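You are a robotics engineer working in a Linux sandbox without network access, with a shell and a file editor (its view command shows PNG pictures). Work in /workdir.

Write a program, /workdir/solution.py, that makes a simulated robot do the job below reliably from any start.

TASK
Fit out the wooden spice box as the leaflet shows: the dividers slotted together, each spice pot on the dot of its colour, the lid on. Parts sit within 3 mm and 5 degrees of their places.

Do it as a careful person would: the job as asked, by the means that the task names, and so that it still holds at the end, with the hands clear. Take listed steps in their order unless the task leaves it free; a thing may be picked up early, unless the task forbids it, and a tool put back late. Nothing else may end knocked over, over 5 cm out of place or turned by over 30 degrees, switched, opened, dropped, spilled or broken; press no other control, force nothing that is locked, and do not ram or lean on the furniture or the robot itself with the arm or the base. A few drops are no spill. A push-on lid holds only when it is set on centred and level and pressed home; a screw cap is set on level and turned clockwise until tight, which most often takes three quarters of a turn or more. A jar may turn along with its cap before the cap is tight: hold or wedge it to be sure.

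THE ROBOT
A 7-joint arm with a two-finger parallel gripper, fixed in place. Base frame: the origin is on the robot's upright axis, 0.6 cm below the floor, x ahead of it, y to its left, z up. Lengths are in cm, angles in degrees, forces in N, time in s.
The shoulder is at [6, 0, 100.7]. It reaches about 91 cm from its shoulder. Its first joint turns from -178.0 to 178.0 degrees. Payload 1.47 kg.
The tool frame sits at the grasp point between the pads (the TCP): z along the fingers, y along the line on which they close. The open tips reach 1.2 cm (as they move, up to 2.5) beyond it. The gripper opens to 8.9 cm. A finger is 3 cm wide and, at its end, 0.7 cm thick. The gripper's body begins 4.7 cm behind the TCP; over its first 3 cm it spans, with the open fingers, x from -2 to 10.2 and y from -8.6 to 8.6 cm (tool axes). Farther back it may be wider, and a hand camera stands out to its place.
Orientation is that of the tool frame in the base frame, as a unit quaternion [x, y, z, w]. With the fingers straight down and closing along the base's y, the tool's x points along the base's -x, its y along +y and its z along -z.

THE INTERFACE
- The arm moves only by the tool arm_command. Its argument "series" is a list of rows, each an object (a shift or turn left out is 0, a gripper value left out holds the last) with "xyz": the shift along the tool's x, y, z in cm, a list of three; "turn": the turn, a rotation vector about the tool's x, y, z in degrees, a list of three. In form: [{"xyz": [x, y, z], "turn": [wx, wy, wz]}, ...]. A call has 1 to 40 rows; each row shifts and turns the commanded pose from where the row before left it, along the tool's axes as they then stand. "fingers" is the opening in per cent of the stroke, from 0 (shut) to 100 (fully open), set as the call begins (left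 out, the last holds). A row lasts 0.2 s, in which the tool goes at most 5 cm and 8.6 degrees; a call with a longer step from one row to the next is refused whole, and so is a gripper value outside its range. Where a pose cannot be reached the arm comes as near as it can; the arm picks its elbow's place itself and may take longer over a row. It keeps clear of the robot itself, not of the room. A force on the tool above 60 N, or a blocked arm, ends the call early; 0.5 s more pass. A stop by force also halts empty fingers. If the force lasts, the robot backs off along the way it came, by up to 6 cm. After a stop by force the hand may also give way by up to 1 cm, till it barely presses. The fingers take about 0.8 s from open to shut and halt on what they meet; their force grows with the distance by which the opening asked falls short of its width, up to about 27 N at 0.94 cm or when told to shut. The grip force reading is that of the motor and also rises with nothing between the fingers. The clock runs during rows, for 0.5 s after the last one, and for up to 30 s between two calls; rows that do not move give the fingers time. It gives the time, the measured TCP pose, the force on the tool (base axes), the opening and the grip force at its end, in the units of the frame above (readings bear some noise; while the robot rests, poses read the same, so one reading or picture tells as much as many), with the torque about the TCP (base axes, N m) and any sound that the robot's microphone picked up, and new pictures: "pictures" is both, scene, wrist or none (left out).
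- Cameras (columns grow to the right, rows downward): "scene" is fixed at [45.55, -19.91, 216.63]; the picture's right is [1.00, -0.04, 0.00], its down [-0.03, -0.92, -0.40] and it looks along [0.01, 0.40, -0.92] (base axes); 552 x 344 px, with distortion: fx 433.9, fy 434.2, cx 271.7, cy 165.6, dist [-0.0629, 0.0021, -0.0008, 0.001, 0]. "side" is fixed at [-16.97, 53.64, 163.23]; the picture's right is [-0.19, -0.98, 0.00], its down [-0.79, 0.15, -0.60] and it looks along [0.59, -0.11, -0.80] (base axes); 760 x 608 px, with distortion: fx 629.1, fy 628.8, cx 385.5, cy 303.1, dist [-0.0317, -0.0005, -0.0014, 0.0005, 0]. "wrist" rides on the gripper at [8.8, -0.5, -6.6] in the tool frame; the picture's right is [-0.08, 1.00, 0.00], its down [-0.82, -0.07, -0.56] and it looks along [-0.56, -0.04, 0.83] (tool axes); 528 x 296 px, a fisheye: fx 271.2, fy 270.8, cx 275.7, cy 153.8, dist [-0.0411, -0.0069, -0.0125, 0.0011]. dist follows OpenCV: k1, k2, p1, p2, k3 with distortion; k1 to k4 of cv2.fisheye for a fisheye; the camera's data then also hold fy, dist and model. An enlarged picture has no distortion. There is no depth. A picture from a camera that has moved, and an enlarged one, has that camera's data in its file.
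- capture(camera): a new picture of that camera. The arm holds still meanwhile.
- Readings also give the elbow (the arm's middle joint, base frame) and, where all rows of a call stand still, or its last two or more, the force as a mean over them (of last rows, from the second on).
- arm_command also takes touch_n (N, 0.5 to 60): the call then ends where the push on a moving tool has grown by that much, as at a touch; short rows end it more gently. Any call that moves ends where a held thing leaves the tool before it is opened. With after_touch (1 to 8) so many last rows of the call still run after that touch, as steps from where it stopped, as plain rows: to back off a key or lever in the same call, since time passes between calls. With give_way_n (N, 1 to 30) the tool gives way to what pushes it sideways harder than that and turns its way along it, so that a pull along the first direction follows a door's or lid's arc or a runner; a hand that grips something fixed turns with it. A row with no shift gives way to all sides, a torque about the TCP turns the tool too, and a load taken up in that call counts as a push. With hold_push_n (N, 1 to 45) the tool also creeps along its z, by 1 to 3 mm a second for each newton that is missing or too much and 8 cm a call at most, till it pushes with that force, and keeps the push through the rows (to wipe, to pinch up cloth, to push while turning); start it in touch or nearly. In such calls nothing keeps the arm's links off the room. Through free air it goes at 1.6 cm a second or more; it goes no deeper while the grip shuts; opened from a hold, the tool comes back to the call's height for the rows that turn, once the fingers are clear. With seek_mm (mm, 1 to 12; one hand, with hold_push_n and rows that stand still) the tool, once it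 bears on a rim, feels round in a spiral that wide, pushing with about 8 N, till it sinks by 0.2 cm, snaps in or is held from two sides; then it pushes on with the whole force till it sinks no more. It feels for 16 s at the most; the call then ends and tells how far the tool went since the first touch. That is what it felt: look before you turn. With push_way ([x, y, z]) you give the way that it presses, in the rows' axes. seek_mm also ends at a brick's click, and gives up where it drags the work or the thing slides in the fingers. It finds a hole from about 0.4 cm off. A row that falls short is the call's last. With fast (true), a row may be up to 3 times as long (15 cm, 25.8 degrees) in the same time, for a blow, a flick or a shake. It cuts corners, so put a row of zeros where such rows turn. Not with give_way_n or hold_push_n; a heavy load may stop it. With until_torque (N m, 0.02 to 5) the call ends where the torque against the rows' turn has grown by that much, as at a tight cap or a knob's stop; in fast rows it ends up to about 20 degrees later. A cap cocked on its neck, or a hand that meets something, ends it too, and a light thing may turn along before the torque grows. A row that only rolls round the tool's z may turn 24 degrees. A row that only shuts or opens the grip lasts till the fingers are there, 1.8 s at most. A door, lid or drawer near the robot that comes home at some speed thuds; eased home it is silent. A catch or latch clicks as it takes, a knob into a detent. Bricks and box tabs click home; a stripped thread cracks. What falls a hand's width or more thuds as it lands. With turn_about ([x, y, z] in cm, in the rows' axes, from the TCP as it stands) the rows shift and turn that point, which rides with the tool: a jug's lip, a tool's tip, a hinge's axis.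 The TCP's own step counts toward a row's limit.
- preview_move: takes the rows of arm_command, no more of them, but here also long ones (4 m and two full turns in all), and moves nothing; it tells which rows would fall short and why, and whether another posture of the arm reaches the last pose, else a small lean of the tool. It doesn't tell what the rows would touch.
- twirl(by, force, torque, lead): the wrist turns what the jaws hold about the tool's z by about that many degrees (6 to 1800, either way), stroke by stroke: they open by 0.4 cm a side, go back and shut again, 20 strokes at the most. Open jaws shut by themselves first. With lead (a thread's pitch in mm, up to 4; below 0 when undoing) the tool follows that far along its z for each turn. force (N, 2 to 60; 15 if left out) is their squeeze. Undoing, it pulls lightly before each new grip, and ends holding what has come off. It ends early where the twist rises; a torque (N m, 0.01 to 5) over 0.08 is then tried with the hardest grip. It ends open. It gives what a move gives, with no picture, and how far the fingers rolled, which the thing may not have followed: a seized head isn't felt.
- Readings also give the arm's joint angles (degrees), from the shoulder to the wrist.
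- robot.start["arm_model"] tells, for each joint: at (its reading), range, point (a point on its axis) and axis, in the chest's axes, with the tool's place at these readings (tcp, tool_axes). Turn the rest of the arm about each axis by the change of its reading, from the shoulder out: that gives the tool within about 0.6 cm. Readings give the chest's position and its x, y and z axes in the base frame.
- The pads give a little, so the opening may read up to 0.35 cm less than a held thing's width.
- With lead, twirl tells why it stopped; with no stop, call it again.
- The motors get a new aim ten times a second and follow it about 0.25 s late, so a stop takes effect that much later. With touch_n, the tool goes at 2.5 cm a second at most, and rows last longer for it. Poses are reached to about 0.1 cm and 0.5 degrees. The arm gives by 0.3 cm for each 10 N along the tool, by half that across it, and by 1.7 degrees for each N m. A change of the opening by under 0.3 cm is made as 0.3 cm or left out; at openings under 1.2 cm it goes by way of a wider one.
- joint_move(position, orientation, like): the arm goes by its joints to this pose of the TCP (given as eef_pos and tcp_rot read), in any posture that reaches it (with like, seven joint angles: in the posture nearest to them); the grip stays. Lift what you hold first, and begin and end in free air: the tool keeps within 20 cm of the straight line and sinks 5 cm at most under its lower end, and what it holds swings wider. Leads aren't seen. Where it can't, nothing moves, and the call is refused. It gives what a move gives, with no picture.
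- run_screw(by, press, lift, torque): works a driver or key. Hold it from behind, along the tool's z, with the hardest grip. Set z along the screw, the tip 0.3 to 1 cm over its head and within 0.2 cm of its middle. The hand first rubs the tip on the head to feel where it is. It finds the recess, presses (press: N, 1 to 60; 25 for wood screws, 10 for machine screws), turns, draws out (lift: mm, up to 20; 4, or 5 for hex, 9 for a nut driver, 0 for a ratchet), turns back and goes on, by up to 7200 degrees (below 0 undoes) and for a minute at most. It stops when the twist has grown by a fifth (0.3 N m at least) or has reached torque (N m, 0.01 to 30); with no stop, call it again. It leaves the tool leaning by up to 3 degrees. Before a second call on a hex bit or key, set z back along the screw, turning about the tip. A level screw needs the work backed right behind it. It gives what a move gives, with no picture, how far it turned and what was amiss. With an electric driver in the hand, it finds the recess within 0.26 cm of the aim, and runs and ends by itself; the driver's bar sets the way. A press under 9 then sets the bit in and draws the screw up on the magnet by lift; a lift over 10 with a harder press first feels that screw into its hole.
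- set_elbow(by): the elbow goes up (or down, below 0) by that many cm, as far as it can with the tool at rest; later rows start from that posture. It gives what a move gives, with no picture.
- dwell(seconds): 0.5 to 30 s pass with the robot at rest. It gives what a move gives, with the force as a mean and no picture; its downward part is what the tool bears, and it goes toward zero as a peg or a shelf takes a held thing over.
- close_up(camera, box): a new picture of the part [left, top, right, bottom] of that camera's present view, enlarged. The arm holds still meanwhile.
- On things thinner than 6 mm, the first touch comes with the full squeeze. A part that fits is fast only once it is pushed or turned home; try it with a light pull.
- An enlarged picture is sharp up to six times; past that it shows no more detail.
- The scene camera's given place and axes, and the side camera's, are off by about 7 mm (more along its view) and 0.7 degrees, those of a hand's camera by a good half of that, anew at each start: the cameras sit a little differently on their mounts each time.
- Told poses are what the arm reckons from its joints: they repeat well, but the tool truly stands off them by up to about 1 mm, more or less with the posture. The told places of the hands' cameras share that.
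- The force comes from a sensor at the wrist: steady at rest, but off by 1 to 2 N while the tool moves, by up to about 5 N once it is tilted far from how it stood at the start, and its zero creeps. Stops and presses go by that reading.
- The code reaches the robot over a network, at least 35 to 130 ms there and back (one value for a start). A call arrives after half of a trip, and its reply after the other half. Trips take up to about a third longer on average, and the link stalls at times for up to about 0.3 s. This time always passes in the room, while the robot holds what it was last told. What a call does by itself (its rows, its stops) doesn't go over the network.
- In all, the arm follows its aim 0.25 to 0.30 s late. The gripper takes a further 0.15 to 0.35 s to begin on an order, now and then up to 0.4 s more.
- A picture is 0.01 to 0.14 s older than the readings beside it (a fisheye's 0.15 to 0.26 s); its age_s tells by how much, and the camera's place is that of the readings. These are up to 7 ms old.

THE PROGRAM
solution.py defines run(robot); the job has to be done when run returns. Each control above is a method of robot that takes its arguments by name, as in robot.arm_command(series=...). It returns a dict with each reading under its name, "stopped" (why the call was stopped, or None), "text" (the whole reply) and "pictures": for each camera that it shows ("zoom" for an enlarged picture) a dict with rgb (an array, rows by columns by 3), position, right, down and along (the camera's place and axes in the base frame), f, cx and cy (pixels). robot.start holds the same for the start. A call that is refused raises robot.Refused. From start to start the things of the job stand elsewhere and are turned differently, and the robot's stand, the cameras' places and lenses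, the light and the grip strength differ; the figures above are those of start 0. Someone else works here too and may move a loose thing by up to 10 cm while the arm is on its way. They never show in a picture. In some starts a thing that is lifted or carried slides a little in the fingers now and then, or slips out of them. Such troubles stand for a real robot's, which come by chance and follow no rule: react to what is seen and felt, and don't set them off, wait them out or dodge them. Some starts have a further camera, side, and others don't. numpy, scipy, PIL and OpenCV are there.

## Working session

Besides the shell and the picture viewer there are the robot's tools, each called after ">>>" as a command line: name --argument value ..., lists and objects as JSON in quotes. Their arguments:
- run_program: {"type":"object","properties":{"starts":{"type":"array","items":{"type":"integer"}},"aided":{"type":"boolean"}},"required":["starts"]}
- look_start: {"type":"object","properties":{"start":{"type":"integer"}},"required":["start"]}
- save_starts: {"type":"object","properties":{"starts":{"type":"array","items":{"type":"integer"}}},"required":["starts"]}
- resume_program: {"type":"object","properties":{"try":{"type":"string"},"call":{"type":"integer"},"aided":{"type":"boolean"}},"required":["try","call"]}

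Start 0 reads:
time: 0.0
eef_pos: [39.26, 10.31, 109.58]
tcp_rot: [-0.001, 1.0, 0.0, 0.0]
force: [0.0, 0.0, 0.0]
wrist_torque: [0.0, 0.0, 0.0]
width: 8.89
grip_force: 0.0
joint angles: [73.5, -35.7, -39.3, 118.7, -21.7, 90.3, -140.4]
elbow: [5.31, -14.2, 126.89]
chest position: [0.01, -0.0, 100.7]
chest axes: [[1.0, -0.0002, 0.0], [0.0002, 1.0, 0.0], [0.0, 0.0, 1.0]]
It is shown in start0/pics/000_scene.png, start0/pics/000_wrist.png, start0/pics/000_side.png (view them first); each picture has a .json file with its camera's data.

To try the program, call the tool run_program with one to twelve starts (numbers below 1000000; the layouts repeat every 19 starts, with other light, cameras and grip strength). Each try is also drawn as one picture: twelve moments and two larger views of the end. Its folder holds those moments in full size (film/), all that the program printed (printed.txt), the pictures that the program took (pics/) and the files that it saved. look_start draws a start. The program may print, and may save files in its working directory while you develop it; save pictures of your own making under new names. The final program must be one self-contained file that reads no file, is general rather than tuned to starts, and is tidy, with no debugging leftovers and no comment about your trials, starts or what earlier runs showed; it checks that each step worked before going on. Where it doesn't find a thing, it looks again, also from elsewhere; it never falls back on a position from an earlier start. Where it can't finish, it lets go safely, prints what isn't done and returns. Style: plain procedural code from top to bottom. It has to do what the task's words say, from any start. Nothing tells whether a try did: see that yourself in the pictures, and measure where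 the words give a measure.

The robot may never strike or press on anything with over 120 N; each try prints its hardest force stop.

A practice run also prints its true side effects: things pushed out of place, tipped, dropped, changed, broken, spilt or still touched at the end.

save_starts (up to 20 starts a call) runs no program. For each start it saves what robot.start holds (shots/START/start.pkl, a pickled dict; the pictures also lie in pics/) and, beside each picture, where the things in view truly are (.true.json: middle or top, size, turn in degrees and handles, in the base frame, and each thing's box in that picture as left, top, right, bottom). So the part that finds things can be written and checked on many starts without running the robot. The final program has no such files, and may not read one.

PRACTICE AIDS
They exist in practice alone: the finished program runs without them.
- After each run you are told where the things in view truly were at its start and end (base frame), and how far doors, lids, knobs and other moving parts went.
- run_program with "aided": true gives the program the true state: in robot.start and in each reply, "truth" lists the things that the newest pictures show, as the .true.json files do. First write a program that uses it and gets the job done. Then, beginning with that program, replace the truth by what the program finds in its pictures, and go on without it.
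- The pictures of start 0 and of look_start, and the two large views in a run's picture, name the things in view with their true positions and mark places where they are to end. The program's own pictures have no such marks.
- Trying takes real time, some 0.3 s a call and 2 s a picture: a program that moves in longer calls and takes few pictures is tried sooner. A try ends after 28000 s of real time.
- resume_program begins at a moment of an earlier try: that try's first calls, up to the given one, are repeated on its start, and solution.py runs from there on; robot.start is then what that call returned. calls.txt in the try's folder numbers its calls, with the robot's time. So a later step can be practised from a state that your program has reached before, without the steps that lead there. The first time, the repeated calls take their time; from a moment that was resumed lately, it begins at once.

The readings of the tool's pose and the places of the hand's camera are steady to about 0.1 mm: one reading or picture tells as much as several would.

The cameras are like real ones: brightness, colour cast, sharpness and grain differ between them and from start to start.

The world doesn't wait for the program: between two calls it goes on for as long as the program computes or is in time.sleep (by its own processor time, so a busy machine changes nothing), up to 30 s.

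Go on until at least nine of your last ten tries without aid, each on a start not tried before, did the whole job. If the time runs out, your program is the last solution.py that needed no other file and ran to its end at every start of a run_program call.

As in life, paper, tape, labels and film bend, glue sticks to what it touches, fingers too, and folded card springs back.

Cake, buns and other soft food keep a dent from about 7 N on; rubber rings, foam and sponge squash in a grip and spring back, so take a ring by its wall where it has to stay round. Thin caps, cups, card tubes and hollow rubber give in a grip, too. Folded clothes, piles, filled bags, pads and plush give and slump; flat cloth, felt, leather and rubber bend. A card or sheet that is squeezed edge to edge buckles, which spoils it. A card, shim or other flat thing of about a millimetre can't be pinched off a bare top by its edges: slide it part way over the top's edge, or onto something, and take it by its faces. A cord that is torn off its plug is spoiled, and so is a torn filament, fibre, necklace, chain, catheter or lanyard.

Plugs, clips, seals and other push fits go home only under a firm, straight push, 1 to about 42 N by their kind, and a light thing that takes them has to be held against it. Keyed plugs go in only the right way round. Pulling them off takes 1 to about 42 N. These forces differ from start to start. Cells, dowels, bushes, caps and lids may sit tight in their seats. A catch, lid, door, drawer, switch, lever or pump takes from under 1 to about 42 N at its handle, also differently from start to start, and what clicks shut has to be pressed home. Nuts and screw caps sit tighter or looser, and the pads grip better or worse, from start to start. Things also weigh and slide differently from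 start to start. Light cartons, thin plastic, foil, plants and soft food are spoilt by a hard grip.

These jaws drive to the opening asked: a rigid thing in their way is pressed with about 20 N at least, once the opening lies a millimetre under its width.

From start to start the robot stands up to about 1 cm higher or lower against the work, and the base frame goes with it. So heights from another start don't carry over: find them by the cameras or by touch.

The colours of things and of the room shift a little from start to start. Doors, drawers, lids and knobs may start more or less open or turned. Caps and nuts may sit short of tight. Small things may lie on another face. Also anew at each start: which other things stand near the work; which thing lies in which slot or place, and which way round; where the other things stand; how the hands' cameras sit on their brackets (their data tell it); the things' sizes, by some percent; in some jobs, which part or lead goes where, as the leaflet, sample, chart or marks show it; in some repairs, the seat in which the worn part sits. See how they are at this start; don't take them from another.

```bash
cd /workdir; ls -laR . | head -50; cat start0/pics/*.json; nproc; free -g; python3 -c "import cv2, scipy, numpy; print(cv2.__version__, scipy.__version__, numpy.__version__)"
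```

```text
.:
total 16
drwxr-xr-x  4 agent agent 4096 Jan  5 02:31 .
drwxr-xr-x 22 root  root  4096 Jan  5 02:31 ..
drwxr-xr-x  2 agent agent 4096 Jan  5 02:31 pics
drwxr-xr-x  3 agent agent 4096 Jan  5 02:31 start0

./pics:
total 8
drwxr-xr-x 2 agent agent 4096 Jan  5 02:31 .
drwxr-xr-x 4 agent agent 4096 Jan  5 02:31 ..

./start0:
total 12
drwxr-xr-x 3 agent agent 4096 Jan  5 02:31 .
drwxr-xr-x 4 agent agent 4096 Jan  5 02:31 ..
drwxr-xr-x 2 agent agent 4096 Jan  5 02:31 pics

./start0/pics:
total 1208
drwxr-xr-x 2 agent agent   4096 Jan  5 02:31 .
drwxr-xr-x 3 agent agent   4096 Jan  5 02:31 ..
-rw-r--r-- 1 agent agent    275 Jan  1  1970 000_scene.json
-rw-r--r-- 1 agent agent 307129 Jan  1  1970 000_scene.png
-rw-r--r-- 1 agent agent    277 Jan  1  1970 000_side.json
-rw-r--r-- 1 agent agent 651608 Jan  1  1970 000_side.png
-rw-r--r-- 1 agent agent    274 Jan  1  1970 000_wrist.json
-rw-r--r-- 1 agent agent 250000 Jan  1  1970 000_wrist.png
{"position": [45.55, -19.91, 216.63], "right": [0.9994, -0.0355, 0.0], "down": [-0.0325, -0.9156, -0.4007], "along": [0.0142, 0.4005, -0.9162], "f": 433.9, "cx": 271.7, "cy": 165.6, "fy": 434.2, "dist": [-0.0629, 0.0021, -0.0008, 0.001, 0], "model": "radial", "age_s": 0.014}{"position": [-16.97, 53.64, 163.23], "right": [-0.1908, -0.9816, 0.0], "down": [-0.7861, 0.1528, -0.5989], "along": [0.5879, -0.1143, -0.8008], "f": 629.1, "cx": 385.5, "cy": 303.1, "fy": 628.8, "dist": [-0.0317, -0.0005, -0.0014, 0.0005, 0], "model": "radial", "age_s": 0.02}{"position": [30.54, 9.83, 116.11], "right": [0.0831, 0.9966, 0.0029], "down": [0.8227, -0.0703, 0.5642], "along": [0.5624, -0.0445, -0.8257], "f": 271.2, "cx": 275.7, "cy": 153.8, "fy": 270.8, "dist": [-0.0411, -0.0069, -0.0125, 0.0011], "model": "fisheye", "age_s": 0.245}2
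               total        used        free      shared  buff/cache   available
Mem:               3           0           3           0           0           3
Swap:              0           0           0
4.12.0 1.16.1 2.3.5
```

View /workdir/start0/pics/000_scene.png

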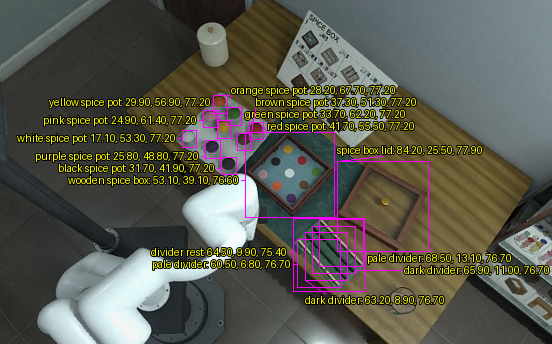

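View /workdir/start0/pics/000_wrist.png

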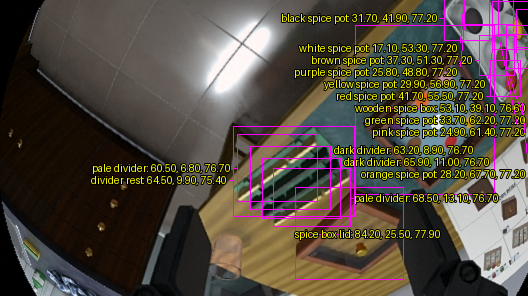

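View /workdir/start0/pics/000_side.png

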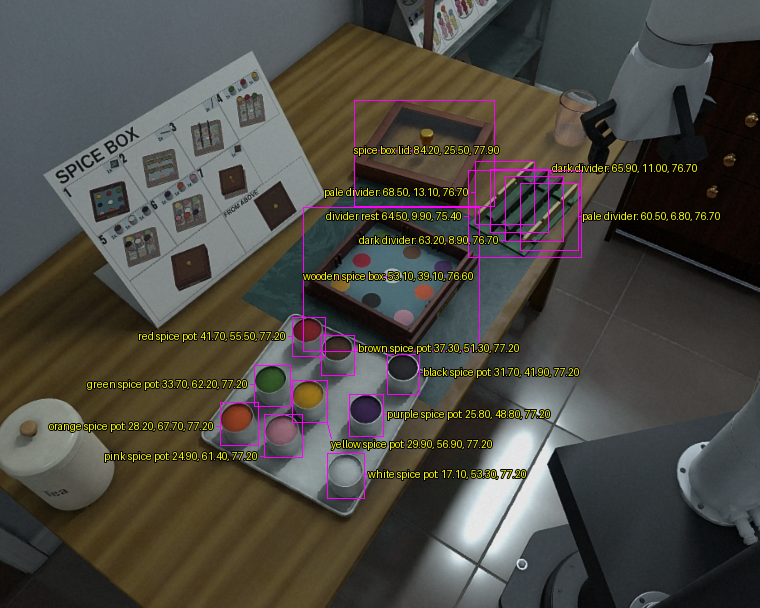

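>>> save_starts --starts '[0,1,2,3,4,5,6,7,8,9,10,11,12,13,14,15,16,17,18]'

```text
shots/0: start.pkl, pics/000_scene.true.json, pics/000_wrist.true.json, pics/000_side.true.json
shots/1: start.pkl, pics/000_scene.true.json, pics/000_wrist.true.json, pics/000_side.true.json
shots/2: start.pkl, pics/000_scene.true.json, pics/000_wrist.true.json, pics/000_side.true.json
shots/3: start.pkl, pics/000_scene.true.json, pics/000_wrist.true.json, pics/000_side.true.json
shots/4: start.pkl, pics/000_scene.true.json, pics/000_wrist.true.json, pics/000_side.true.json
shots/5: start.pkl, pics/000_scene.true.json, pics/000_wrist.true.json, pics/000_side.true.json
shots/6: start.pkl, pics/000_scene.true.json, pics/000_wrist.true.json, pics/000_side.true.json
shots/7: start.pkl, pics/000_scene.true.json, pics/000_wrist.true.json, pics/000_side.true.json
shots/8: start.pkl, pics/000_scene.true.json, pics/000_wrist.true.json, pics/000_side.true.json
shots/9: start.pkl, pics/000_scene.true.json, pics/000_wrist.true.json, pics/000_side.true.json
shots/10: start.pkl, pics/000_scene.true.json, pics/000_wrist.true.json, pics/000_side.true.json
shots/11: start.pkl, pics/000_scene.true.json, pics/000_wrist.true.json, pics/000_side.true.json
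shots/12: start.pkl, pics/000_scene.true.json, pics/000_wrist.true.json, pics/000_side.true.json
shots/13: start.pkl, pics/000_scene.true.json, pics/000_wrist.true.json, pics/000_side.true.json
shots/14: start.pkl, pics/000_scene.true.json, pics/000_wrist.true.json, pics/000_side.true.json
shots/15: start.pkl, pics/000_scene.true.json, pics/000_wrist.true.json, pics/000_side.true.json
shots/16: start.pkl, pics/000_scene.true.json, pics/000_wrist.true.json, pics/000_side.true.json
shots/17: start.pkl, pics/000_scene.true.json, pics/000_wrist.true.json, pics/000_side.true.json
shots/18: start.pkl, pics/000_scene.true.json, pics/000_wrist.true.json, pics/000_side.true.json
```

```bash
cd /workdir; ls -R shots/0; cat shots/0/pics/000_scene.true.json; python3 -c "
import pickle
d=pickle.load(open('shots/0/start.pkl','rb'))
for k,v in d.items():
    if k=='pictures':
        for c,p in v.items(): print(c,{a:(b if a!='rgb' else b.shape) for a,b in p.items()})
    else: print(k,v)
"
```

```text
shots/0:
pics
start.pkl

shots/0/pics:
000_scene.json
000_scene.png
000_scene.true.json
000_side.json
000_side.png
000_side.true.json
000_wrist.json
000_wrist.png
000_wrist.true.json
{"time_s": 0.0, "things": [{"name": "wooden spice box", "centre": [53.1, 39.1, 76.6], "size": [22.7, 22.7, 4.0], "yaw": -45.0, "tilt": 0, "foot_top_z": [74.6, 78.6], "box": [245, 132, 334, 217]}, {"name": "pale divider", "centre": [60.5, 6.8, 76.7], "size": [19.3, 0.6, 3.0], "yaw": 128.0, "tilt": 0, "foot_top_z": [75.2, 78.2], "box": [297, 239, 340, 287]}, {"name": "dark divider", "centre": [63.2, 8.9, 76.7], "size": [19.3, 0.6, 3.0], "yaw": 128.0, "tilt": 0, "foot_top_z": [75.2, 78.2], "box": [305, 232, 347, 280]}, {"name": "pale divider", "centre": [68.5, 13.1, 76.7], "size": [19.3, 0.6, 3.0], "yaw": -52.0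, "tilt": 0, "foot_top_z": [75.2, 78.2], "box": [319, 219, 363, 266]}, {"name": "dark divider", "centre": [65.9, 11.0, 76.7], "size": [19.3, 0.6, 3.0], "yaw": -52.0, "tilt": 0, "foot_top_z": [75.2, 78.2], "box": [312, 226, 355, 273]}, {"name": "yellow spice pot", "centre": [29.9, 56.9, 77.2], "size": [4.9, 4.9, 4.4], "yaw": 14.0, "tilt": 0, "foot_top_z": [75.0, 79.4], "box": [217, 120, 231, 138]}, {"name": "red spice pot", "centre": [41.7, 55.5, 77.2], "size": [4.9, 4.9, 4.4], "yaw": -169.0, "tilt": 0, "foot_top_z": [75.0, 79.4], "box": [249, 122, 263, 139]}, {"name": "green spice pot", "centre": [33.7, 62.2, 77.2], "size": [4.9, 4.9, 4.4], "yaw": -30.0, "tilt": 0, "foot_top_z": [75.0, 79.4], "box": [227, 107, 241, 125]}, {"name": "black spice pot", "centre": [31.7, 41.9, 77.2], "size": [4.9, 4.9, 4.4], "yaw": 106.0, "tilt": 0, "foot_top_z": [75.0, 79.4], "box": [221, 157, 236, 174]}, {"name": "white spice pot", "centre": [17.1, 53.3, 77.2], "size": [4.9, 4.9, 4.4], "yaw": -47.0, "tilt": 0, "foot_top_z": [75.0, 79.4], "box": [182, 130, 196, 147]}, {"name": "brown spice pot", "centre": [37.3, 51.3, 77.2], "size": [4.9, 4.9, 4.4], "yaw": 62.0, "tilt": 0, "foot_top_z": [75.0, 79.4], "box": [237, 133, 251, 150]}, {"name": "pink spice pot", "centre": [24.9, 61.4, 77.2], "size": [4.9, 4.9, 4.4], "yaw": 107.0, "tilt": 0, "foot_top_z": [75.0, 79.4], "box": [203, 110, 218, 127]}, {"name": "orange spice pot", "centre": [28.2, 67.7, 77.2], "size": [4.9, 4.9, 4.4], "yaw": 132.0, "tilt": 0, "foot_top_z": [75.0, 79.4], "box": [213, 95, 227, 113]}, {"name": "purple spice pot", "centre": [25.8, 48.8, 77.2], "size": [4.9, 4.9, 4.4], "yaw": 49.0, "tilt": 0, "foot_top_z": [75.0, 79.4], "box": [205, 140, 220, 158]}, {"name": "spice box lid", "centre": [84.2, 25.5, 77.9], "size": [22.7, 22.7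, 6.5], "yaw": -35.0, "tilt": 0, "foot_top_z": [74.6, 81.1], "box": [337, 161, 428, 251]}, {"name": "divider rest", "centre": [64.5, 9.9, 75.4], "size": [21.0, 12.8, 1.6], "yaw": -52.0, "tilt": 0, "foot_top_z": [74.6, 76.2], "box": [293, 218, 364, 291]}]}stopped None
text time: 0.0
eef_pos: [39.26, 10.31, 109.58]
tcp_rot: [-0.001, 1.0, 0.0, 0.0]
force: [0.0, 0.0, 0.0]
wrist_torque: [0.0, 0.0, 0.0]
width: 8.89
grip_force: 0.0
joint angles: [73.5, -35.7, -39.3, 118.7, -21.7, 90.3, -140.4]
elbow: [5.31, -14.2, 126.89]
chest position: [0.01, -0.0, 100.7]
chest axes: [[1.0, -0.0002, 0.0], [0.0002, 1.0, 0.0], [0.0, 0.0, 1.0]]
time 0.0
eef_pos [39.26, 10.31, 109.58]
tcp_rot [-0.001, 1.0, 0.0, 0.0]
force [0.0, 0.0, 0.0]
wrist_torque [0.0, 0.0, 0.0]
width 8.89
grip_force 0.0
joint angles [73.5, -35.7, -39.3, 118.7, -21.7, 90.3, -140.4]
elbow [5.31, -14.2, 126.89]
chest position [0.01, -0.0, 100.7]
chest axes [[1.0, -0.0002, 0.0], [0.0002, 1.0, 0.0], [0.0, 0.0, 1.0]]
scene {'position': array([ 45.55, -19.91, 216.63]), 'right': array([ 0.9994, -0.0355,  0.    ]), 'down': array([-0.0325, -0.9156, -0.4007]), 'along': array([ 0.0142,  0.4005, -0.9162]), 'f': 433.9, 'cx': 271.7, 'cy': 165.6, 'fy': 434.2, 'dist': array([-0.0629,  0.0021, -0.0008,  0.001 ,  0.    ]), 'model': 'radial', 'age_s': 0.014, 'rgb': (344, 552, 3)}
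wrist {'position': array([ 30.54,   9.83, 116.11]), 'right': array([0.0831, 0.9966, 0.0029]), 'down': array([ 0.8227, -0.0703,  0.5642]), 'along': array([ 0.5624, -0.0445, -0.8257]), 'f': 271.2, 'cx': 275.7, 'cy': 153.8, 'fy': 270.8, 'dist': array([-0.0411, -0.0069, -0.0125,  0.0011]), 'model': 'fisheye', 'age_s': 0.245, 'rgb': (296, 528, 3)}
side {'position': array([-16.97,  53.64, 163.23]), 'right': array([-0.1908, -0.9816,  0.    ]), 'down': array([-0.7861,  0.1528, -0.5989]), 'along': array([ 0.5879, -0.1143, -0.8008]), 'f': 629.1, 'cx': 385.5, 'cy': 303.1, 'fy': 628.8, 'dist': array([-0.0317, -0.0005, -0.0014,  0.0005,  0.    ]), 'model': 'radial', 'age_s': 0.02, 'rgb': (608, 760, 3)}
arm_model {'at': [73.46, -35.71, -39.32, 118.74, -21.71, 90.29, -140.38], 'range': [[-175.0, 175.0], [-116.0, 118.0], [-175.0, 175.0], [-3.0, 181.0], [-175.0, 175.0], [-95.0, 178.0], [-175.0, 175.0]], 'point': [[6.0, 0.0, 0.0], [6.0, 0.0, 0.0], [1.13, -16.39, 23.79], [5.26, -14.18, 26.16], [33.41, 5.47, 33.55], [33.41, 5.47, 33.55], [39.26, 10.32, 23.86]], 'axis': [[0.0, 0.0, 1.0], [-0.9586, 0.2847, 0.0], [-0.1662, -0.5596, 0.812], [-0.5951, 0.7135, 0.3699], [0.7694, 0.6388, 0.0056], [-0.6388, 0.7694, 0.0], [0.0004, 0.0003, -1.0]], 'slides': [False, False, False, False, False, False, False], 'tcp': [39.27, 10.33, 8.88], 'tool_axes': [[-1.0, -0.0013, -0.0004], [-0.0013, 1.0, 0.0003], [0.0004, 0.0003, -1.0]]}
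```

```bash
cd /workdir; cat > summ.py <<'E'
import pickle, json, numpy as np, sys
for s in range(19):
    d=pickle.load(open(f'shots/{s}/start.pkl','rb'))
    th={}
    for c in ['wrist','side','scene']:
        t=json.load(open(f'shots/{s}/pics/000_{c}.true.json'))['things']
        for x in t: th[(x['name'],tuple(x['centre']))]=x
    print('---',s,d['eef_pos'],d['tcp_rot'],list(d['pictures']),d['pictures']['scene']['position'],d['pictures']['scene']['rgb'].shape,round(d['pictures']['scene']['f']),len(t), d['chest position'])
    for x in th.values():
        if 'pot' in x['name'] and 'red' not in x['name']: continue
        print('   ',x['name'],x['centre'],x['size'],x['yaw'],x['tilt'],x['foot_top_z'], round(np.hypot(x['centre'][0]-6,x['centre'][1])))
    print('    pots r', [round(np.hypot(x['centre'][0]-6,x['centre'][1])) for x in th.values() if 'pot' in x['name']])
E
python3 summ.py
python3 -c "
import pickle, numpy as np, cv2
ims=[]
for s in range(19):
    d=pickle.load(open(f'shots/{s}/start.pkl','rb'))
    im=d['pictures']['scene']['rgb'][:,:,::-1].copy()
    im=cv2.resize(im,(552,344))
    cv2.putText(im,str(s),(5,25),0,1,(0,255,255),2)
    ims.append(im)
ims.append(ims[0]*0);ims.append(ims[0]*0)
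cv2.imwrite('pics/sc_a.png',np.vstack([np.hstack(ims[i*3:i*3+3]) for i in range(3)]))
cv2.imwrite('pics/sc_b.png',np.vstack([np.hstack(ims[i*3:i*3+3]) for i in range(3,7)]))
"
```

```text
--- 0 [39.26, 10.31, 109.58] [-0.001, 1.0, 0.0, 0.0] ['scene', 'wrist', 'side'] [ 45.55 -19.91 216.63] (344, 552, 3) 434 16 [0.01, -0.0, 100.7]
    wooden spice box [53.1, 39.1, 76.6] [22.7, 22.7, 4.0] -45.0 0 [74.6, 78.6] 61
    pale divider [60.5, 6.8, 76.7] [19.3, 0.6, 3.0] 128.0 0 [75.2, 78.2] 55
    dark divider [63.2, 8.9, 76.7] [19.3, 0.6, 3.0] 128.0 0 [75.2, 78.2] 58
    pale divider [68.5, 13.1, 76.7] [19.3, 0.6, 3.0] -52.0 0 [75.2, 78.2] 64
    dark divider [65.9, 11.0, 76.7] [19.3, 0.6, 3.0] -52.0 0 [75.2, 78.2] 61
    red spice pot [41.7, 55.5, 77.2] [4.9, 4.9, 4.4] -169.0 0 [75.0, 79.4] 66
    spice box lid [84.2, 25.5, 77.9] [22.7, 22.7, 6.5] -35.0 0 [74.6, 81.1] 82
    divider rest [64.5, 9.9, 75.4] [21.0, 12.8, 1.6] -52.0 0 [74.6, 76.2] 59
    pots r [62, 66, 68, 49, 54, 60, 64, 71, 53]
--- 1 [45.92, 20.58, 99.44] [0.0, 1.0, -0.001, -0.001] ['scene', 'wrist', 'side'] [ 18.23   1.94 216.73] (344, 552, 3) 434 16 [-0.0, -0.01, 100.7]
    wooden spice box [62.0, 21.6, 76.5] [22.7, 22.7, 4.0] -37.0 0 [74.5, 78.5] 60
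    pale divider [71.2, -7.3, 76.6] [19.3, 0.6, 3.0] 127.0 0 [75.1, 78.1] 66
    dark divider [68.5, -9.3, 76.6] [19.3, 0.6, 3.0] 127.0 0 [75.1, 78.1] 63
    pale divider [74.0, -5.3, 76.6] [19.3, 0.6, 3.0] 127.0 0 [75.1, 78.1] 68
    dark divider [76.7, -3.2, 76.6] [19.3, 0.6, 3.0] 127.0 0 [75.1, 78.1] 71
    red spice pot [45.1, 33.5, 77.2] [4.9, 4.9, 4.4] 61.0 0 [75.0, 79.4] 51
    spice box lid [88.9, 9.3, 77.8] [22.7, 22.7, 6.5] -40.0 0 [74.5, 81.0] 83
    white parts tray [39.6, 41.3, 75.2] [28.3, 28.3, 1.4] -46.0 0 [74.5, 75.9] 53
    pots r [51, 51, 61, 46, 65, 52, 43, 59, 47]
--- 2 [23.89, 37.71, 99.44] [0.0, 1.0, 0.0, 0.0] ['scene', 'wrist', 'side'] [ 47.91 -18.51 185.75] (344, 552, 3) 332 16 [-0.01, 0.01, 100.71]
    wooden spice box [56.6, 19.5, 77.0] [22.7, 22.7, 4.0] -42.0 0 [75.0, 79.0] 54
    pale divider [69.4, -11.8, 77.1] [19.3, 0.6, 3.0] 139.0 0 [75.6, 78.6] 64
    dark divider [67.2, -14.4, 77.1] [19.3, 0.6, 3.0] 139.0 0 [75.6, 78.6] 63
    pale divider [71.6, -9.3, 77.1] [19.3, 0.6, 3.0] 139.0 0 [75.6, 78.6] 66
    dark divider [73.9, -6.7, 77.1] [19.3, 0.6, 3.0] 139.0 0 [75.6, 78.6] 68
    red spice pot [34.9, 43.1, 77.6] [4.9, 4.9, 4.4] 65.0 0 [75.4, 79.8] 52
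    spice box lid [86.0, 8.9, 78.2] [22.7, 22.7, 6.5] -27.0 0 [75.0, 81.5] 80
    white parts tray [30.5, 35.7, 75.7] [25.0, 25.0, 1.4] -33.0 0 [75.0, 76.4] 43
    pots r [35, 52, 36, 37, 52, 43, 44, 49, 41]
--- 3 [18.2, 42.78, 101.8] [0.0, 1.0, 0.0, 0.0] ['scene', 'wrist', 'side'] [ 43.45   1.53 186.14] (344, 552, 3) 313 16 [0.0, -0.01, 100.7]
    wooden spice box [47.5, 26.4, 76.8] [22.7, 22.7, 4.0] -47.0 0 [74.8, 78.8] 49
    pale divider [64.5, -0.6, 76.9] [19.3, 0.6, 3.0] 135.0 0 [75.4, 78.4] 59
    dark divider [57.3, -7.9, 76.9] [19.3, 0.6, 3.0] -45.0 0 [75.4, 78.4] 52
    pale divider [62.1, -3.0, 76.9] [19.3, 0.6, 3.0] 135.0 0 [75.4, 78.4] 56
    dark divider [59.7, -5.4, 76.9] [19.3, 0.6, 3.0] -45.0 0 [75.4, 78.4] 54
    red spice pot [13.3, 44.0, 77.4] [4.9, 4.9, 4.4] -6.0 0 [75.2, 79.6] 45
    spice box lid [74.4, 14.8, 78.0] [22.7, 22.7, 6.5] -51.0 0 [74.8, 81.3] 70
    white parts tray [24.5, 46.7, 75.4] [25.4, 25.4, 1.3] -41.0 0 [74.8, 76.0] 50
    pots r [60, 45, 52, 42, 48, 42, 50, 56, 55]
--- 4 [21.5, 38.73, 106.73] [0.001, 1.0, 0.0, 0.0] ['scene', 'wrist', 'side'] [ 66.74 -16.21 178.41] (344, 552, 3) 299 16 [0.02, -0.01, 100.7]
    wooden spice box [57.2, 19.9, 75.5] [22.7, 22.7, 4.0] -46.0 0 [73.5, 77.5] 55
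    pale divider [71.5, -8.1, 75.6] [19.3, 0.6, 3.0] 143.0 0 [74.1, 77.1] 66
    dark divider [69.4, -10.8, 75.6] [19.3, 0.6, 3.0] 143.0 0 [74.1, 77.1] 64
    pale divider [73.6, -5.4, 75.6] [19.3, 0.6, 3.0] 143.0 0 [74.1, 77.1] 68
    dark divider [67.4, -13.5, 75.6] [19.3, 0.6, 3.0] 143.0 0 [74.1, 77.1] 63
    red spice pot [25.6, 30.0, 76.1] [4.9, 4.9, 4.4] -96.0 0 [73.9, 78.3] 36
    spice box lid [82.2, 9.3, 76.8] [22.7, 22.7, 6.5] -40.0 0 [73.5, 80.0] 77
    white parts tray [30.3, 38.0, 74.2] [26.0, 26.0, 1.3] -33.0 0 [73.5, 74.8] 45
    pots r [47, 36, 39, 53, 44, 45, 52, 38, 55]
--- 5 [23.06, 36.35, 106.19] [-0.001, 1.0, 0.0, 0.0] ['scene', 'wrist', 'side'] [ 46.33  -4.74 182.49] (344, 552, 3) 320 16 [0.01, 0.0, 100.7]
    wooden spice box [54.5, 26.2, 76.2] [22.7, 22.7, 4.0] -49.0 0 [74.2, 78.2] 55
    pale divider [57.4, -4.8, 76.3] [19.3, 0.6, 3.0] 129.0 0 [74.8, 77.8] 52
    dark divider [60.1, -2.7, 76.3] [19.3, 0.6, 3.0] 129.0 0 [74.8, 77.8] 54
    pale divider [65.3, 1.6, 76.3] [19.3, 0.6, 3.0] -51.0 0 [74.8, 77.8] 59
    dark divider [62.7, -0.5, 76.3] [19.3, 0.6, 3.0] -51.0 0 [74.8, 77.8] 57
    red spice pot [30.7, 52.6, 76.9] [4.9, 4.9, 4.4] -67.0 0 [74.7, 79.1] 58
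    spice box lid [81.7, 10.3, 77.5] [22.7, 22.7, 6.5] -49.0 0 [74.2, 80.7] 76
    white parts tray [34.6, 48.0, 74.9] [27.4, 27.4, 1.4] -54.0 0 [74.2, 75.6] 56
    pots r [59, 58, 43, 54, 48, 63, 57, 51, 65]
--- 6 [40.37, 22.59, 107.57] [0.001, 1.0, 0.0, 0.0] ['scene', 'wrist', 'side'] [ 40.44  23.57 192.19] (344, 552, 3) 236 16 [-0.01, -0.01, 100.7]
    wooden spice box [55.3, 21.9, 76.9] [22.7, 22.7, 4.0] -49.0 0 [74.9, 78.9] 54
    pale divider [60.5, -12.4, 77.0] [19.3, 0.6, 3.0] 129.0 0 [75.5, 78.5] 56
    dark divider [65.8, -8.1, 77.0] [19.3, 0.6, 3.0] 129.0 0 [75.5, 78.5] 60
    pale divider [68.4, -6.0, 77.0] [19.3, 0.6, 3.0] 129.0 0 [75.5, 78.5] 63
    dark divider [63.1, -10.2, 77.0] [19.3, 0.6, 3.0] 129.0 0 [75.5, 78.5] 58
    red spice pot [20.5, 43.2, 77.5] [4.9, 4.9, 4.4] -12.0 0 [75.3, 79.7] 46
    spice box lid [83.5, 4.6, 78.1] [22.7, 22.7, 6.5] -37.0 0 [74.9, 81.4] 78
    white parts tray [32.9, 40.5, 75.5] [25.7, 25.7, 1.2] -51.0 0 [74.9, 76.1] 49
    pots r [55, 46, 48, 38, 56, 41, 59, 48, 53]
--- 7 [44.47, 17.21, 99.43] [0.0, 1.0, 0.0, 0.0] ['scene', 'wrist', 'side'] [ 30.84  35.03 188.06] (344, 552, 3) 323 16 [0.02, 0.0, 100.71]
    wooden spice box [64.7, 24.5, 76.6] [22.7, 22.7, 4.0] -51.0 0 [74.6, 78.6] 64
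    pale divider [68.0, -6.0, 76.7] [19.3, 0.6, 3.0] 121.0 0 [75.2, 78.2] 62
    dark divider [73.9, -2.6, 76.7] [19.3, 0.6, 3.0] -59.0 0 [75.2, 78.2] 68
    pale divider [71.0, -4.3, 76.7] [19.3, 0.6, 3.0] -59.0 0 [75.2, 78.2] 65
    dark divider [76.8, -0.8, 76.7] [19.3, 0.6, 3.0] 121.0 0 [75.2, 78.2] 71
    red spice pot [45.4, 56.7, 77.3] [4.9, 4.9, 4.4] 145.0 0 [75.1, 79.5] 69
    spice box lid [92.5, 9.1, 77.9] [22.7, 22.7, 6.5] -69.0 0 [74.6, 81.1] 87
    white parts tray [44.3, 46.8, 75.3] [27.3, 27.3, 1.3] -50.0 0 [74.6, 76.0] 60
    pots r [52, 69, 53, 64, 61, 66, 69, 58, 51]
--- 8 [42.54, 7.59, 100.69] [-0.001, 1.0, 0.0, 0.0] ['scene', 'wrist', 'side'] [ 53.7  -20.58 213.57] (344, 552, 3) 385 15 [-0.01, -0.02, 100.7]
    wooden spice box [63.5, 24.6, 75.6] [22.7, 22.7, 4.0] -48.0 0 [73.6, 77.6] 63
    pale divider [71.8, -11.2, 75.7] [19.3, 0.6, 3.0] 128.0 0 [74.2, 77.2] 67
    dark divider [74.5, -9.1, 75.7] [19.3, 0.6, 3.0] 128.0 0 [74.2, 77.2] 69
    pale divider [77.1, -7.0, 75.7] [19.3, 0.6, 3.0] 128.0 0 [74.2, 77.2] 71
    dark divider [79.8, -4.9, 75.7] [19.3, 0.6, 3.0] 128.0 0 [74.2, 77.2] 74
    red spice pot [42.5, 57.6, 76.2] [4.9, 4.9, 4.4] 155.0 0 [74.0, 78.4] 68
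    spice box lid [89.4, 9.6, 76.8] [22.7, 22.7, 6.5] -48.0 0 [73.6, 80.1] 84
    pots r [67, 68, 48, 57, 67, 50, 58, 56, 49]
--- 9 [37.73, 8.1, 106.22] [0.001, 1.0, 0.0, 0.0] ['scene', 'wrist', 'side'] [ 22.82 -39.05 185.64] (344, 552, 3) 310 16 [0.0, -0.01, 100.71]
    wooden spice box [47.5, -31.9, 76.8] [22.7, 22.7, 4.0] -94.0 0 [74.8, 78.8] 52
    pale divider [32.7, -58.5, 76.9] [19.3, 0.6, 3.0] 81.0 0 [75.4, 78.4] 64
    dark divider [29.3, -58.0, 76.9] [19.3, 0.6, 3.0] 81.0 0 [75.4, 78.4] 63
    pale divider [39.4, -59.6, 76.9] [19.3, 0.6, 3.0] -99.0 0 [75.4, 78.4] 68
    dark divider [36.1, -59.0, 76.9] [19.3, 0.6, 3.0] -99.0 0 [75.4, 78.4] 66
    red spice pot [36.4, 3.4, 77.4] [4.9, 4.9, 4.4] -92.0 0 [75.2, 79.6] 31
    spice box lid [56.0, -59.1, 78.0] [22.7, 22.7, 6.5] -92.0 0 [74.8, 81.3] 77
    white parts tray [45.9, 1.1, 75.4] [25.7, 25.7, 1.3] -99.0 0 [74.8, 76.1] 40
    pots r [35, 31, 39, 31, 43, 46, 39, 46, 51]
--- 10 [33.48, 41.45, 105.16] [0.0, 1.0, -0.001, 0.0] ['scene', 'wrist', 'side'] [ 57.62  -5.54 181.09] (344, 552, 3) 311 16 [-0.01, -0.01, 100.71]
    wooden spice box [60.9, 29.0, 75.8] [22.7, 22.7, 4.0] -48.0 0 [73.8, 77.8] 62
    pale divider [72.5, 4.1, 75.9] [19.3, 0.6, 3.0] 122.0 0 [74.4, 77.4] 67
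    dark divider [66.7, 0.4, 75.9] [19.3, 0.6, 3.0] 122.0 0 [74.4, 77.4] 61
    pale divider [69.6, 2.3, 75.9] [19.3, 0.6, 3.0] 122.0 0 [74.4, 77.4] 64
    dark divider [63.9, -1.4, 75.9] [19.3, 0.6, 3.0] 122.0 0 [74.4, 77.4] 58
    red spice pot [28.9, 52.8, 76.4] [4.9, 4.9, 4.4] 132.0 0 [74.2, 78.6] 58
    spice box lid [85.7, 12.2, 77.1] [22.7, 22.7, 6.5] -54.0 0 [73.8, 80.3] 81
    white parts tray [40.7, 52.1, 74.4] [25.2, 25.2, 1.2] -52.0 0 [73.8, 75.0] 63
    pots r [69, 58, 53, 65, 73, 62, 54, 61, 70]
--- 11 [43.46, 0.86, 109.31] [0.0, 1.0, 0.001, 0.0] ['scene', 'wrist', 'side'] [ 51.74 -32.04 190.43] (344, 552, 3) 328 16 [-0.0, 0.01, 100.68]
    wooden spice box [48.5, -25.5, 76.6] [22.7, 22.7, 4.0] -92.0 0 [74.6, 78.6] 50
    pale divider [31.4, -50.0, 76.7] [19.3, 0.6, 3.0] 84.0 0 [75.2, 78.2] 56
    dark divider [38.3, -49.6, 76.7] [19.3, 0.6, 3.0] -95.0 0 [75.2, 78.2] 59
    pale divider [34.9, -49.3, 76.7] [19.3, 0.6, 3.0] -95.0 0 [75.2, 78.2] 57
    dark divider [41.7, -49.9, 76.7] [19.3, 0.6, 3.0] -95.0 0 [75.2, 78.2] 61
    red spice pot [44.5, 13.9, 77.2] [4.9, 4.9, 4.4] -87.0 0 [75.0, 79.4] 41
    spice box lid [60.5, -54.7, 77.8] [22.7, 22.7, 6.5] -91.0 0 [74.6, 81.1] 77
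    white parts tray [45.2, 6.1, 75.2] [26.3, 26.3, 1.3] -94.0 0 [74.6, 75.8] 40
    pots r [48, 41, 39, 29, 40, 36, 46, 49, 30]
--- 12 [45.63, 7.6, 104.29] [0.002, 1.0, 0.001, -0.001] ['scene', 'wrist', 'side'] [ -9.51 -15.57 211.75] (344, 552, 3) 443 16 [0.01, 0.0, 100.71]
    wooden spice box [48.0, -14.4, 75.4] [22.7, 22.7, 4.0] -89.0 0 [73.4, 77.4] 44
    pale divider [31.5, -41.1, 75.5] [19.3, 0.6, 3.0] 92.0 0 [74.0, 77.0] 48
    dark divider [34.9, -41.0, 75.5] [19.3, 0.6, 3.0] 92.0 0 [74.0, 77.0] 50
    pale divider [38.3, -40.9, 75.5] [19.3, 0.6, 3.0] 92.0 0 [74.0, 77.0] 52
    dark divider [41.7, -40.7, 75.5] [19.3, 0.6, 3.0] 92.0 0 [74.0, 77.0] 54
    red spice pot [36.6, 8.0, 76.1] [4.9, 4.9, 4.4] 97.0 0 [73.9, 78.3] 32
    spice box lid [57.1, -43.5, 76.7] [22.7, 22.7, 6.5] -92.0 0 [73.4, 79.9] 67
    white parts tray [46.6, 14.8, 74.1] [27.1, 27.1, 1.4] -92.0 0 [73.4, 74.8] 43
    pots r [50, 32, 39, 36, 45, 49, 43, 55, 39]
--- 13 [12.19, 41.73, 104.28] [0.001, 1.0, 0.0, 0.001] ['scene', 'wrist', 'side'] [ 23.05  16.81 183.44] (344, 552, 3) 434 16 [0.01, 0.01, 100.68]
    wooden spice box [55.0, 33.2, 76.9] [22.7, 22.7, 4.0] -40.0 0 [74.9, 78.9] 59
    pale divider [63.8, 3.4, 77.0] [19.3, 0.6, 3.0] 132.0 0 [75.5, 78.5] 58
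    dark divider [66.4, 5.7, 77.0] [19.3, 0.6, 3.0] 132.0 0 [75.5, 78.5] 61
    pale divider [68.9, 7.9, 77.0] [19.3, 0.6, 3.0] 132.0 0 [75.5, 78.5] 63
    dark divider [71.4, 10.2, 77.0] [19.3, 0.6, 3.0] 132.0 0 [75.5, 78.5] 66
    red spice pot [31.6, 48.2, 77.5] [4.9, 4.9, 4.4] -165.0 0 [75.3, 79.7] 55
    spice box lid [85.1, 22.1, 78.2] [22.7, 22.7, 6.5] -43.0 0 [74.9, 81.4] 82
    white parts tray [31.0, 49.0, 75.6] [26.2, 26.2, 1.3] -37.0 0 [74.9, 76.3] 55
    pots r [50, 55, 64, 46, 61, 53, 63, 57, 45]
--- 14 [47.53, -21.02, 101.08] [0.0, 1.0, 0.0, 0.0] ['scene', 'wrist', 'side'] [ 22.89  -4.96 186.29] (344, 552, 3) 367 16 [-0.01, -0.01, 100.71]
    wooden spice box [47.1, -20.8, 76.0] [22.7, 22.7, 4.0] -86.0 0 [74.0, 78.0] 46
    pale divider [30.2, -49.0, 76.1] [19.3, 0.6, 3.0] 101.0 0 [74.6, 77.6] 55
    dark divider [36.9, -47.7, 76.1] [19.3, 0.6, 3.0] -79.0 0 [74.6, 77.6] 57
    pale divider [33.6, -48.4, 76.1] [19.3, 0.6, 3.0] -79.0 0 [74.6, 77.6] 56
    dark divider [40.2, -47.0, 76.1] [19.3, 0.6, 3.0] 101.0 0 [74.6, 77.6] 58
    red spice pot [52.6, 4.4, 76.6] [4.9, 4.9, 4.4] 61.0 0 [74.4, 78.8] 47
    spice box lid [56.9, -47.9, 77.2] [22.7, 22.7, 6.5] -88.0 0 [74.0, 80.5] 70
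    divider rest [35.2, -48.0, 74.8] [21.0, 12.8, 1.6] -79.0 0 [74.0, 75.6] 56
    pots r [45, 47, 39, 39, 48, 52, 32, 30, 35]
--- 15 [45.04, 10.78, 99.64] [0.0, 1.0, 0.0, 0.001] ['scene', 'wrist', 'side'] [ 24.8   13.57 189.63] (344, 552, 3) 359 16 [0.01, -0.0, 100.72]
    wooden spice box [52.2, 21.7, 77.0] [22.7, 22.7, 4.0] -41.0 0 [75.0, 79.0] 51
    pale divider [66.3, -3.1, 77.1] [19.3, 0.6, 3.0] 130.0 0 [75.6, 78.6] 60
    dark divider [58.4, -9.6, 77.1] [19.3, 0.6, 3.0] -50.0 0 [75.6, 78.6] 53
    pale divider [61.1, -7.4, 77.1] [19.3, 0.6, 3.0] 130.0 0 [75.6, 78.6] 56
    dark divider [63.7, -5.2, 77.1] [19.3, 0.6, 3.0] -50.0 0 [75.6, 78.6] 58
    red spice pot [27.2, 55.8, 77.5] [4.9, 4.9, 4.4] 8.0 0 [75.3, 79.7] 60
    spice box lid [78.9, 8.9, 78.2] [22.7, 22.7, 6.5] -49.0 0 [75.0, 81.5] 73
    divider rest [62.4, -6.3, 75.8] [21.0, 12.8, 1.6] -50.0 0 [75.0, 76.6] 57
    pots r [55, 60, 49, 46, 39, 56, 49, 42, 44]
--- 16 [46.28, 0.14, 100.88] [0.0, 1.0, 0.0, 0.0] ['scene', 'wrist', 'side'] [  9.83 -13.34 184.51] (344, 552, 3) 411 16 [-0.01, 0.0, 100.69]
    wooden spice box [49.8, -8.5, 76.5] [22.7, 22.7, 4.0] -84.0 0 [74.5, 78.5] 45
    pale divider [46.3, -37.5, 76.6] [19.3, 0.6, 3.0] -83.0 0 [75.1, 78.1] 55
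    dark divider [39.6, -38.3, 76.6] [19.3, 0.6, 3.0] 97.0 0 [75.1, 78.1] 51
    pale divider [43.0, -37.9, 76.6] [19.3, 0.6, 3.0] 97.0 0 [75.1, 78.1] 53
    dark divider [36.2, -38.7, 76.6] [19.3, 0.6, 3.0] -83.0 0 [75.1, 78.1] 49
    red spice pot [43.1, 23.8, 77.1] [4.9, 4.9, 4.4] 5.0 0 [74.9, 79.3] 44
    spice box lid [65.1, -35.0, 77.8] [22.7, 22.7, 6.5] -80.0 0 [74.5, 81.0] 69
    white parts tray [44.5, 21.9, 75.2] [29.1, 29.1, 1.3] -84.0 0 [74.5, 75.8] 44
    pots r [34, 44, 54, 42, 52, 35, 48, 49, 43]
--- 17 [37.11, 34.0, 101.16] [0.001, 1.0, 0.0, -0.001] ['scene', 'wrist', 'side'] [ 35.89  17.15 186.02] (344, 552, 3) 332 16 [-0.01, 0.0, 100.7]
    wooden spice box [44.3, 36.1, 76.4] [22.7, 22.7, 4.0] -39.0 0 [74.4, 78.4] 53
    pale divider [55.1, 5.2, 76.5] [19.3, 0.6, 3.0] 135.0 0 [75.0, 78.0] 49
    dark divider [57.5, 7.6, 76.5] [19.3, 0.6, 3.0] 135.0 0 [75.0, 78.0] 52
    pale divider [59.9, 10.0, 76.5] [19.3, 0.6, 3.0] 135.0 0 [75.0, 78.0] 55
    dark divider [62.3, 12.4, 76.5] [19.3, 0.6, 3.0] 135.0 0 [75.0, 78.0] 58
    red spice pot [20.6, 64.8, 77.0] [4.9, 4.9, 4.4] -28.0 0 [74.8, 79.2] 66
    spice box lid [73.7, 27.9, 77.7] [22.7, 22.7, 6.5] -38.0 0 [74.4, 80.9] 73
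    white parts tray [21.0, 52.6, 75.1] [27.8, 27.8, 1.3] -39.0 0 [74.4, 75.7] 55
    pots r [53, 66, 60, 43, 48, 50, 55, 61, 61]
--- 18 [22.35, 36.86, 103.72] [-0.001, 1.0, 0.0, 0.0] ['scene', 'wrist', 'side'] [ 42.06  19.82 186.36] (344, 552, 3) 384 16 [0.0, 0.01, 100.72]
    wooden spice box [55.2, 31.2, 76.1] [22.7, 22.7, 4.0] -45.0 0 [74.1, 78.1] 58
    pale divider [65.4, 1.7, 76.2] [19.3, 0.6, 3.0] -46.0 0 [74.7, 77.7] 59
    dark divider [70.3, 6.5, 76.2] [19.3, 0.6, 3.0] -46.0 0 [74.7, 77.7] 65
    pale divider [67.9, 4.1, 76.2] [19.3, 0.6, 3.0] 134.0 0 [74.7, 77.7] 62
    dark divider [63.0, -0.6, 76.2] [19.3, 0.6, 3.0] 134.0 0 [74.7, 77.7] 57
    red spice pot [31.5, 49.9, 76.7] [4.9, 4.9, 4.4] 160.0 0 [74.5, 78.9] 56
    spice box lid [83.9, 17.0, 77.4] [22.7, 22.7, 6.5] -46.0 0 [74.1, 80.6] 80
    white parts tray [32.8, 50.5, 74.8] [27.0, 27.0, 1.4] -49.0 0 [74.1, 75.5] 57
    pots r [49, 56, 61, 64, 63, 54, 69, 48, 52]
```

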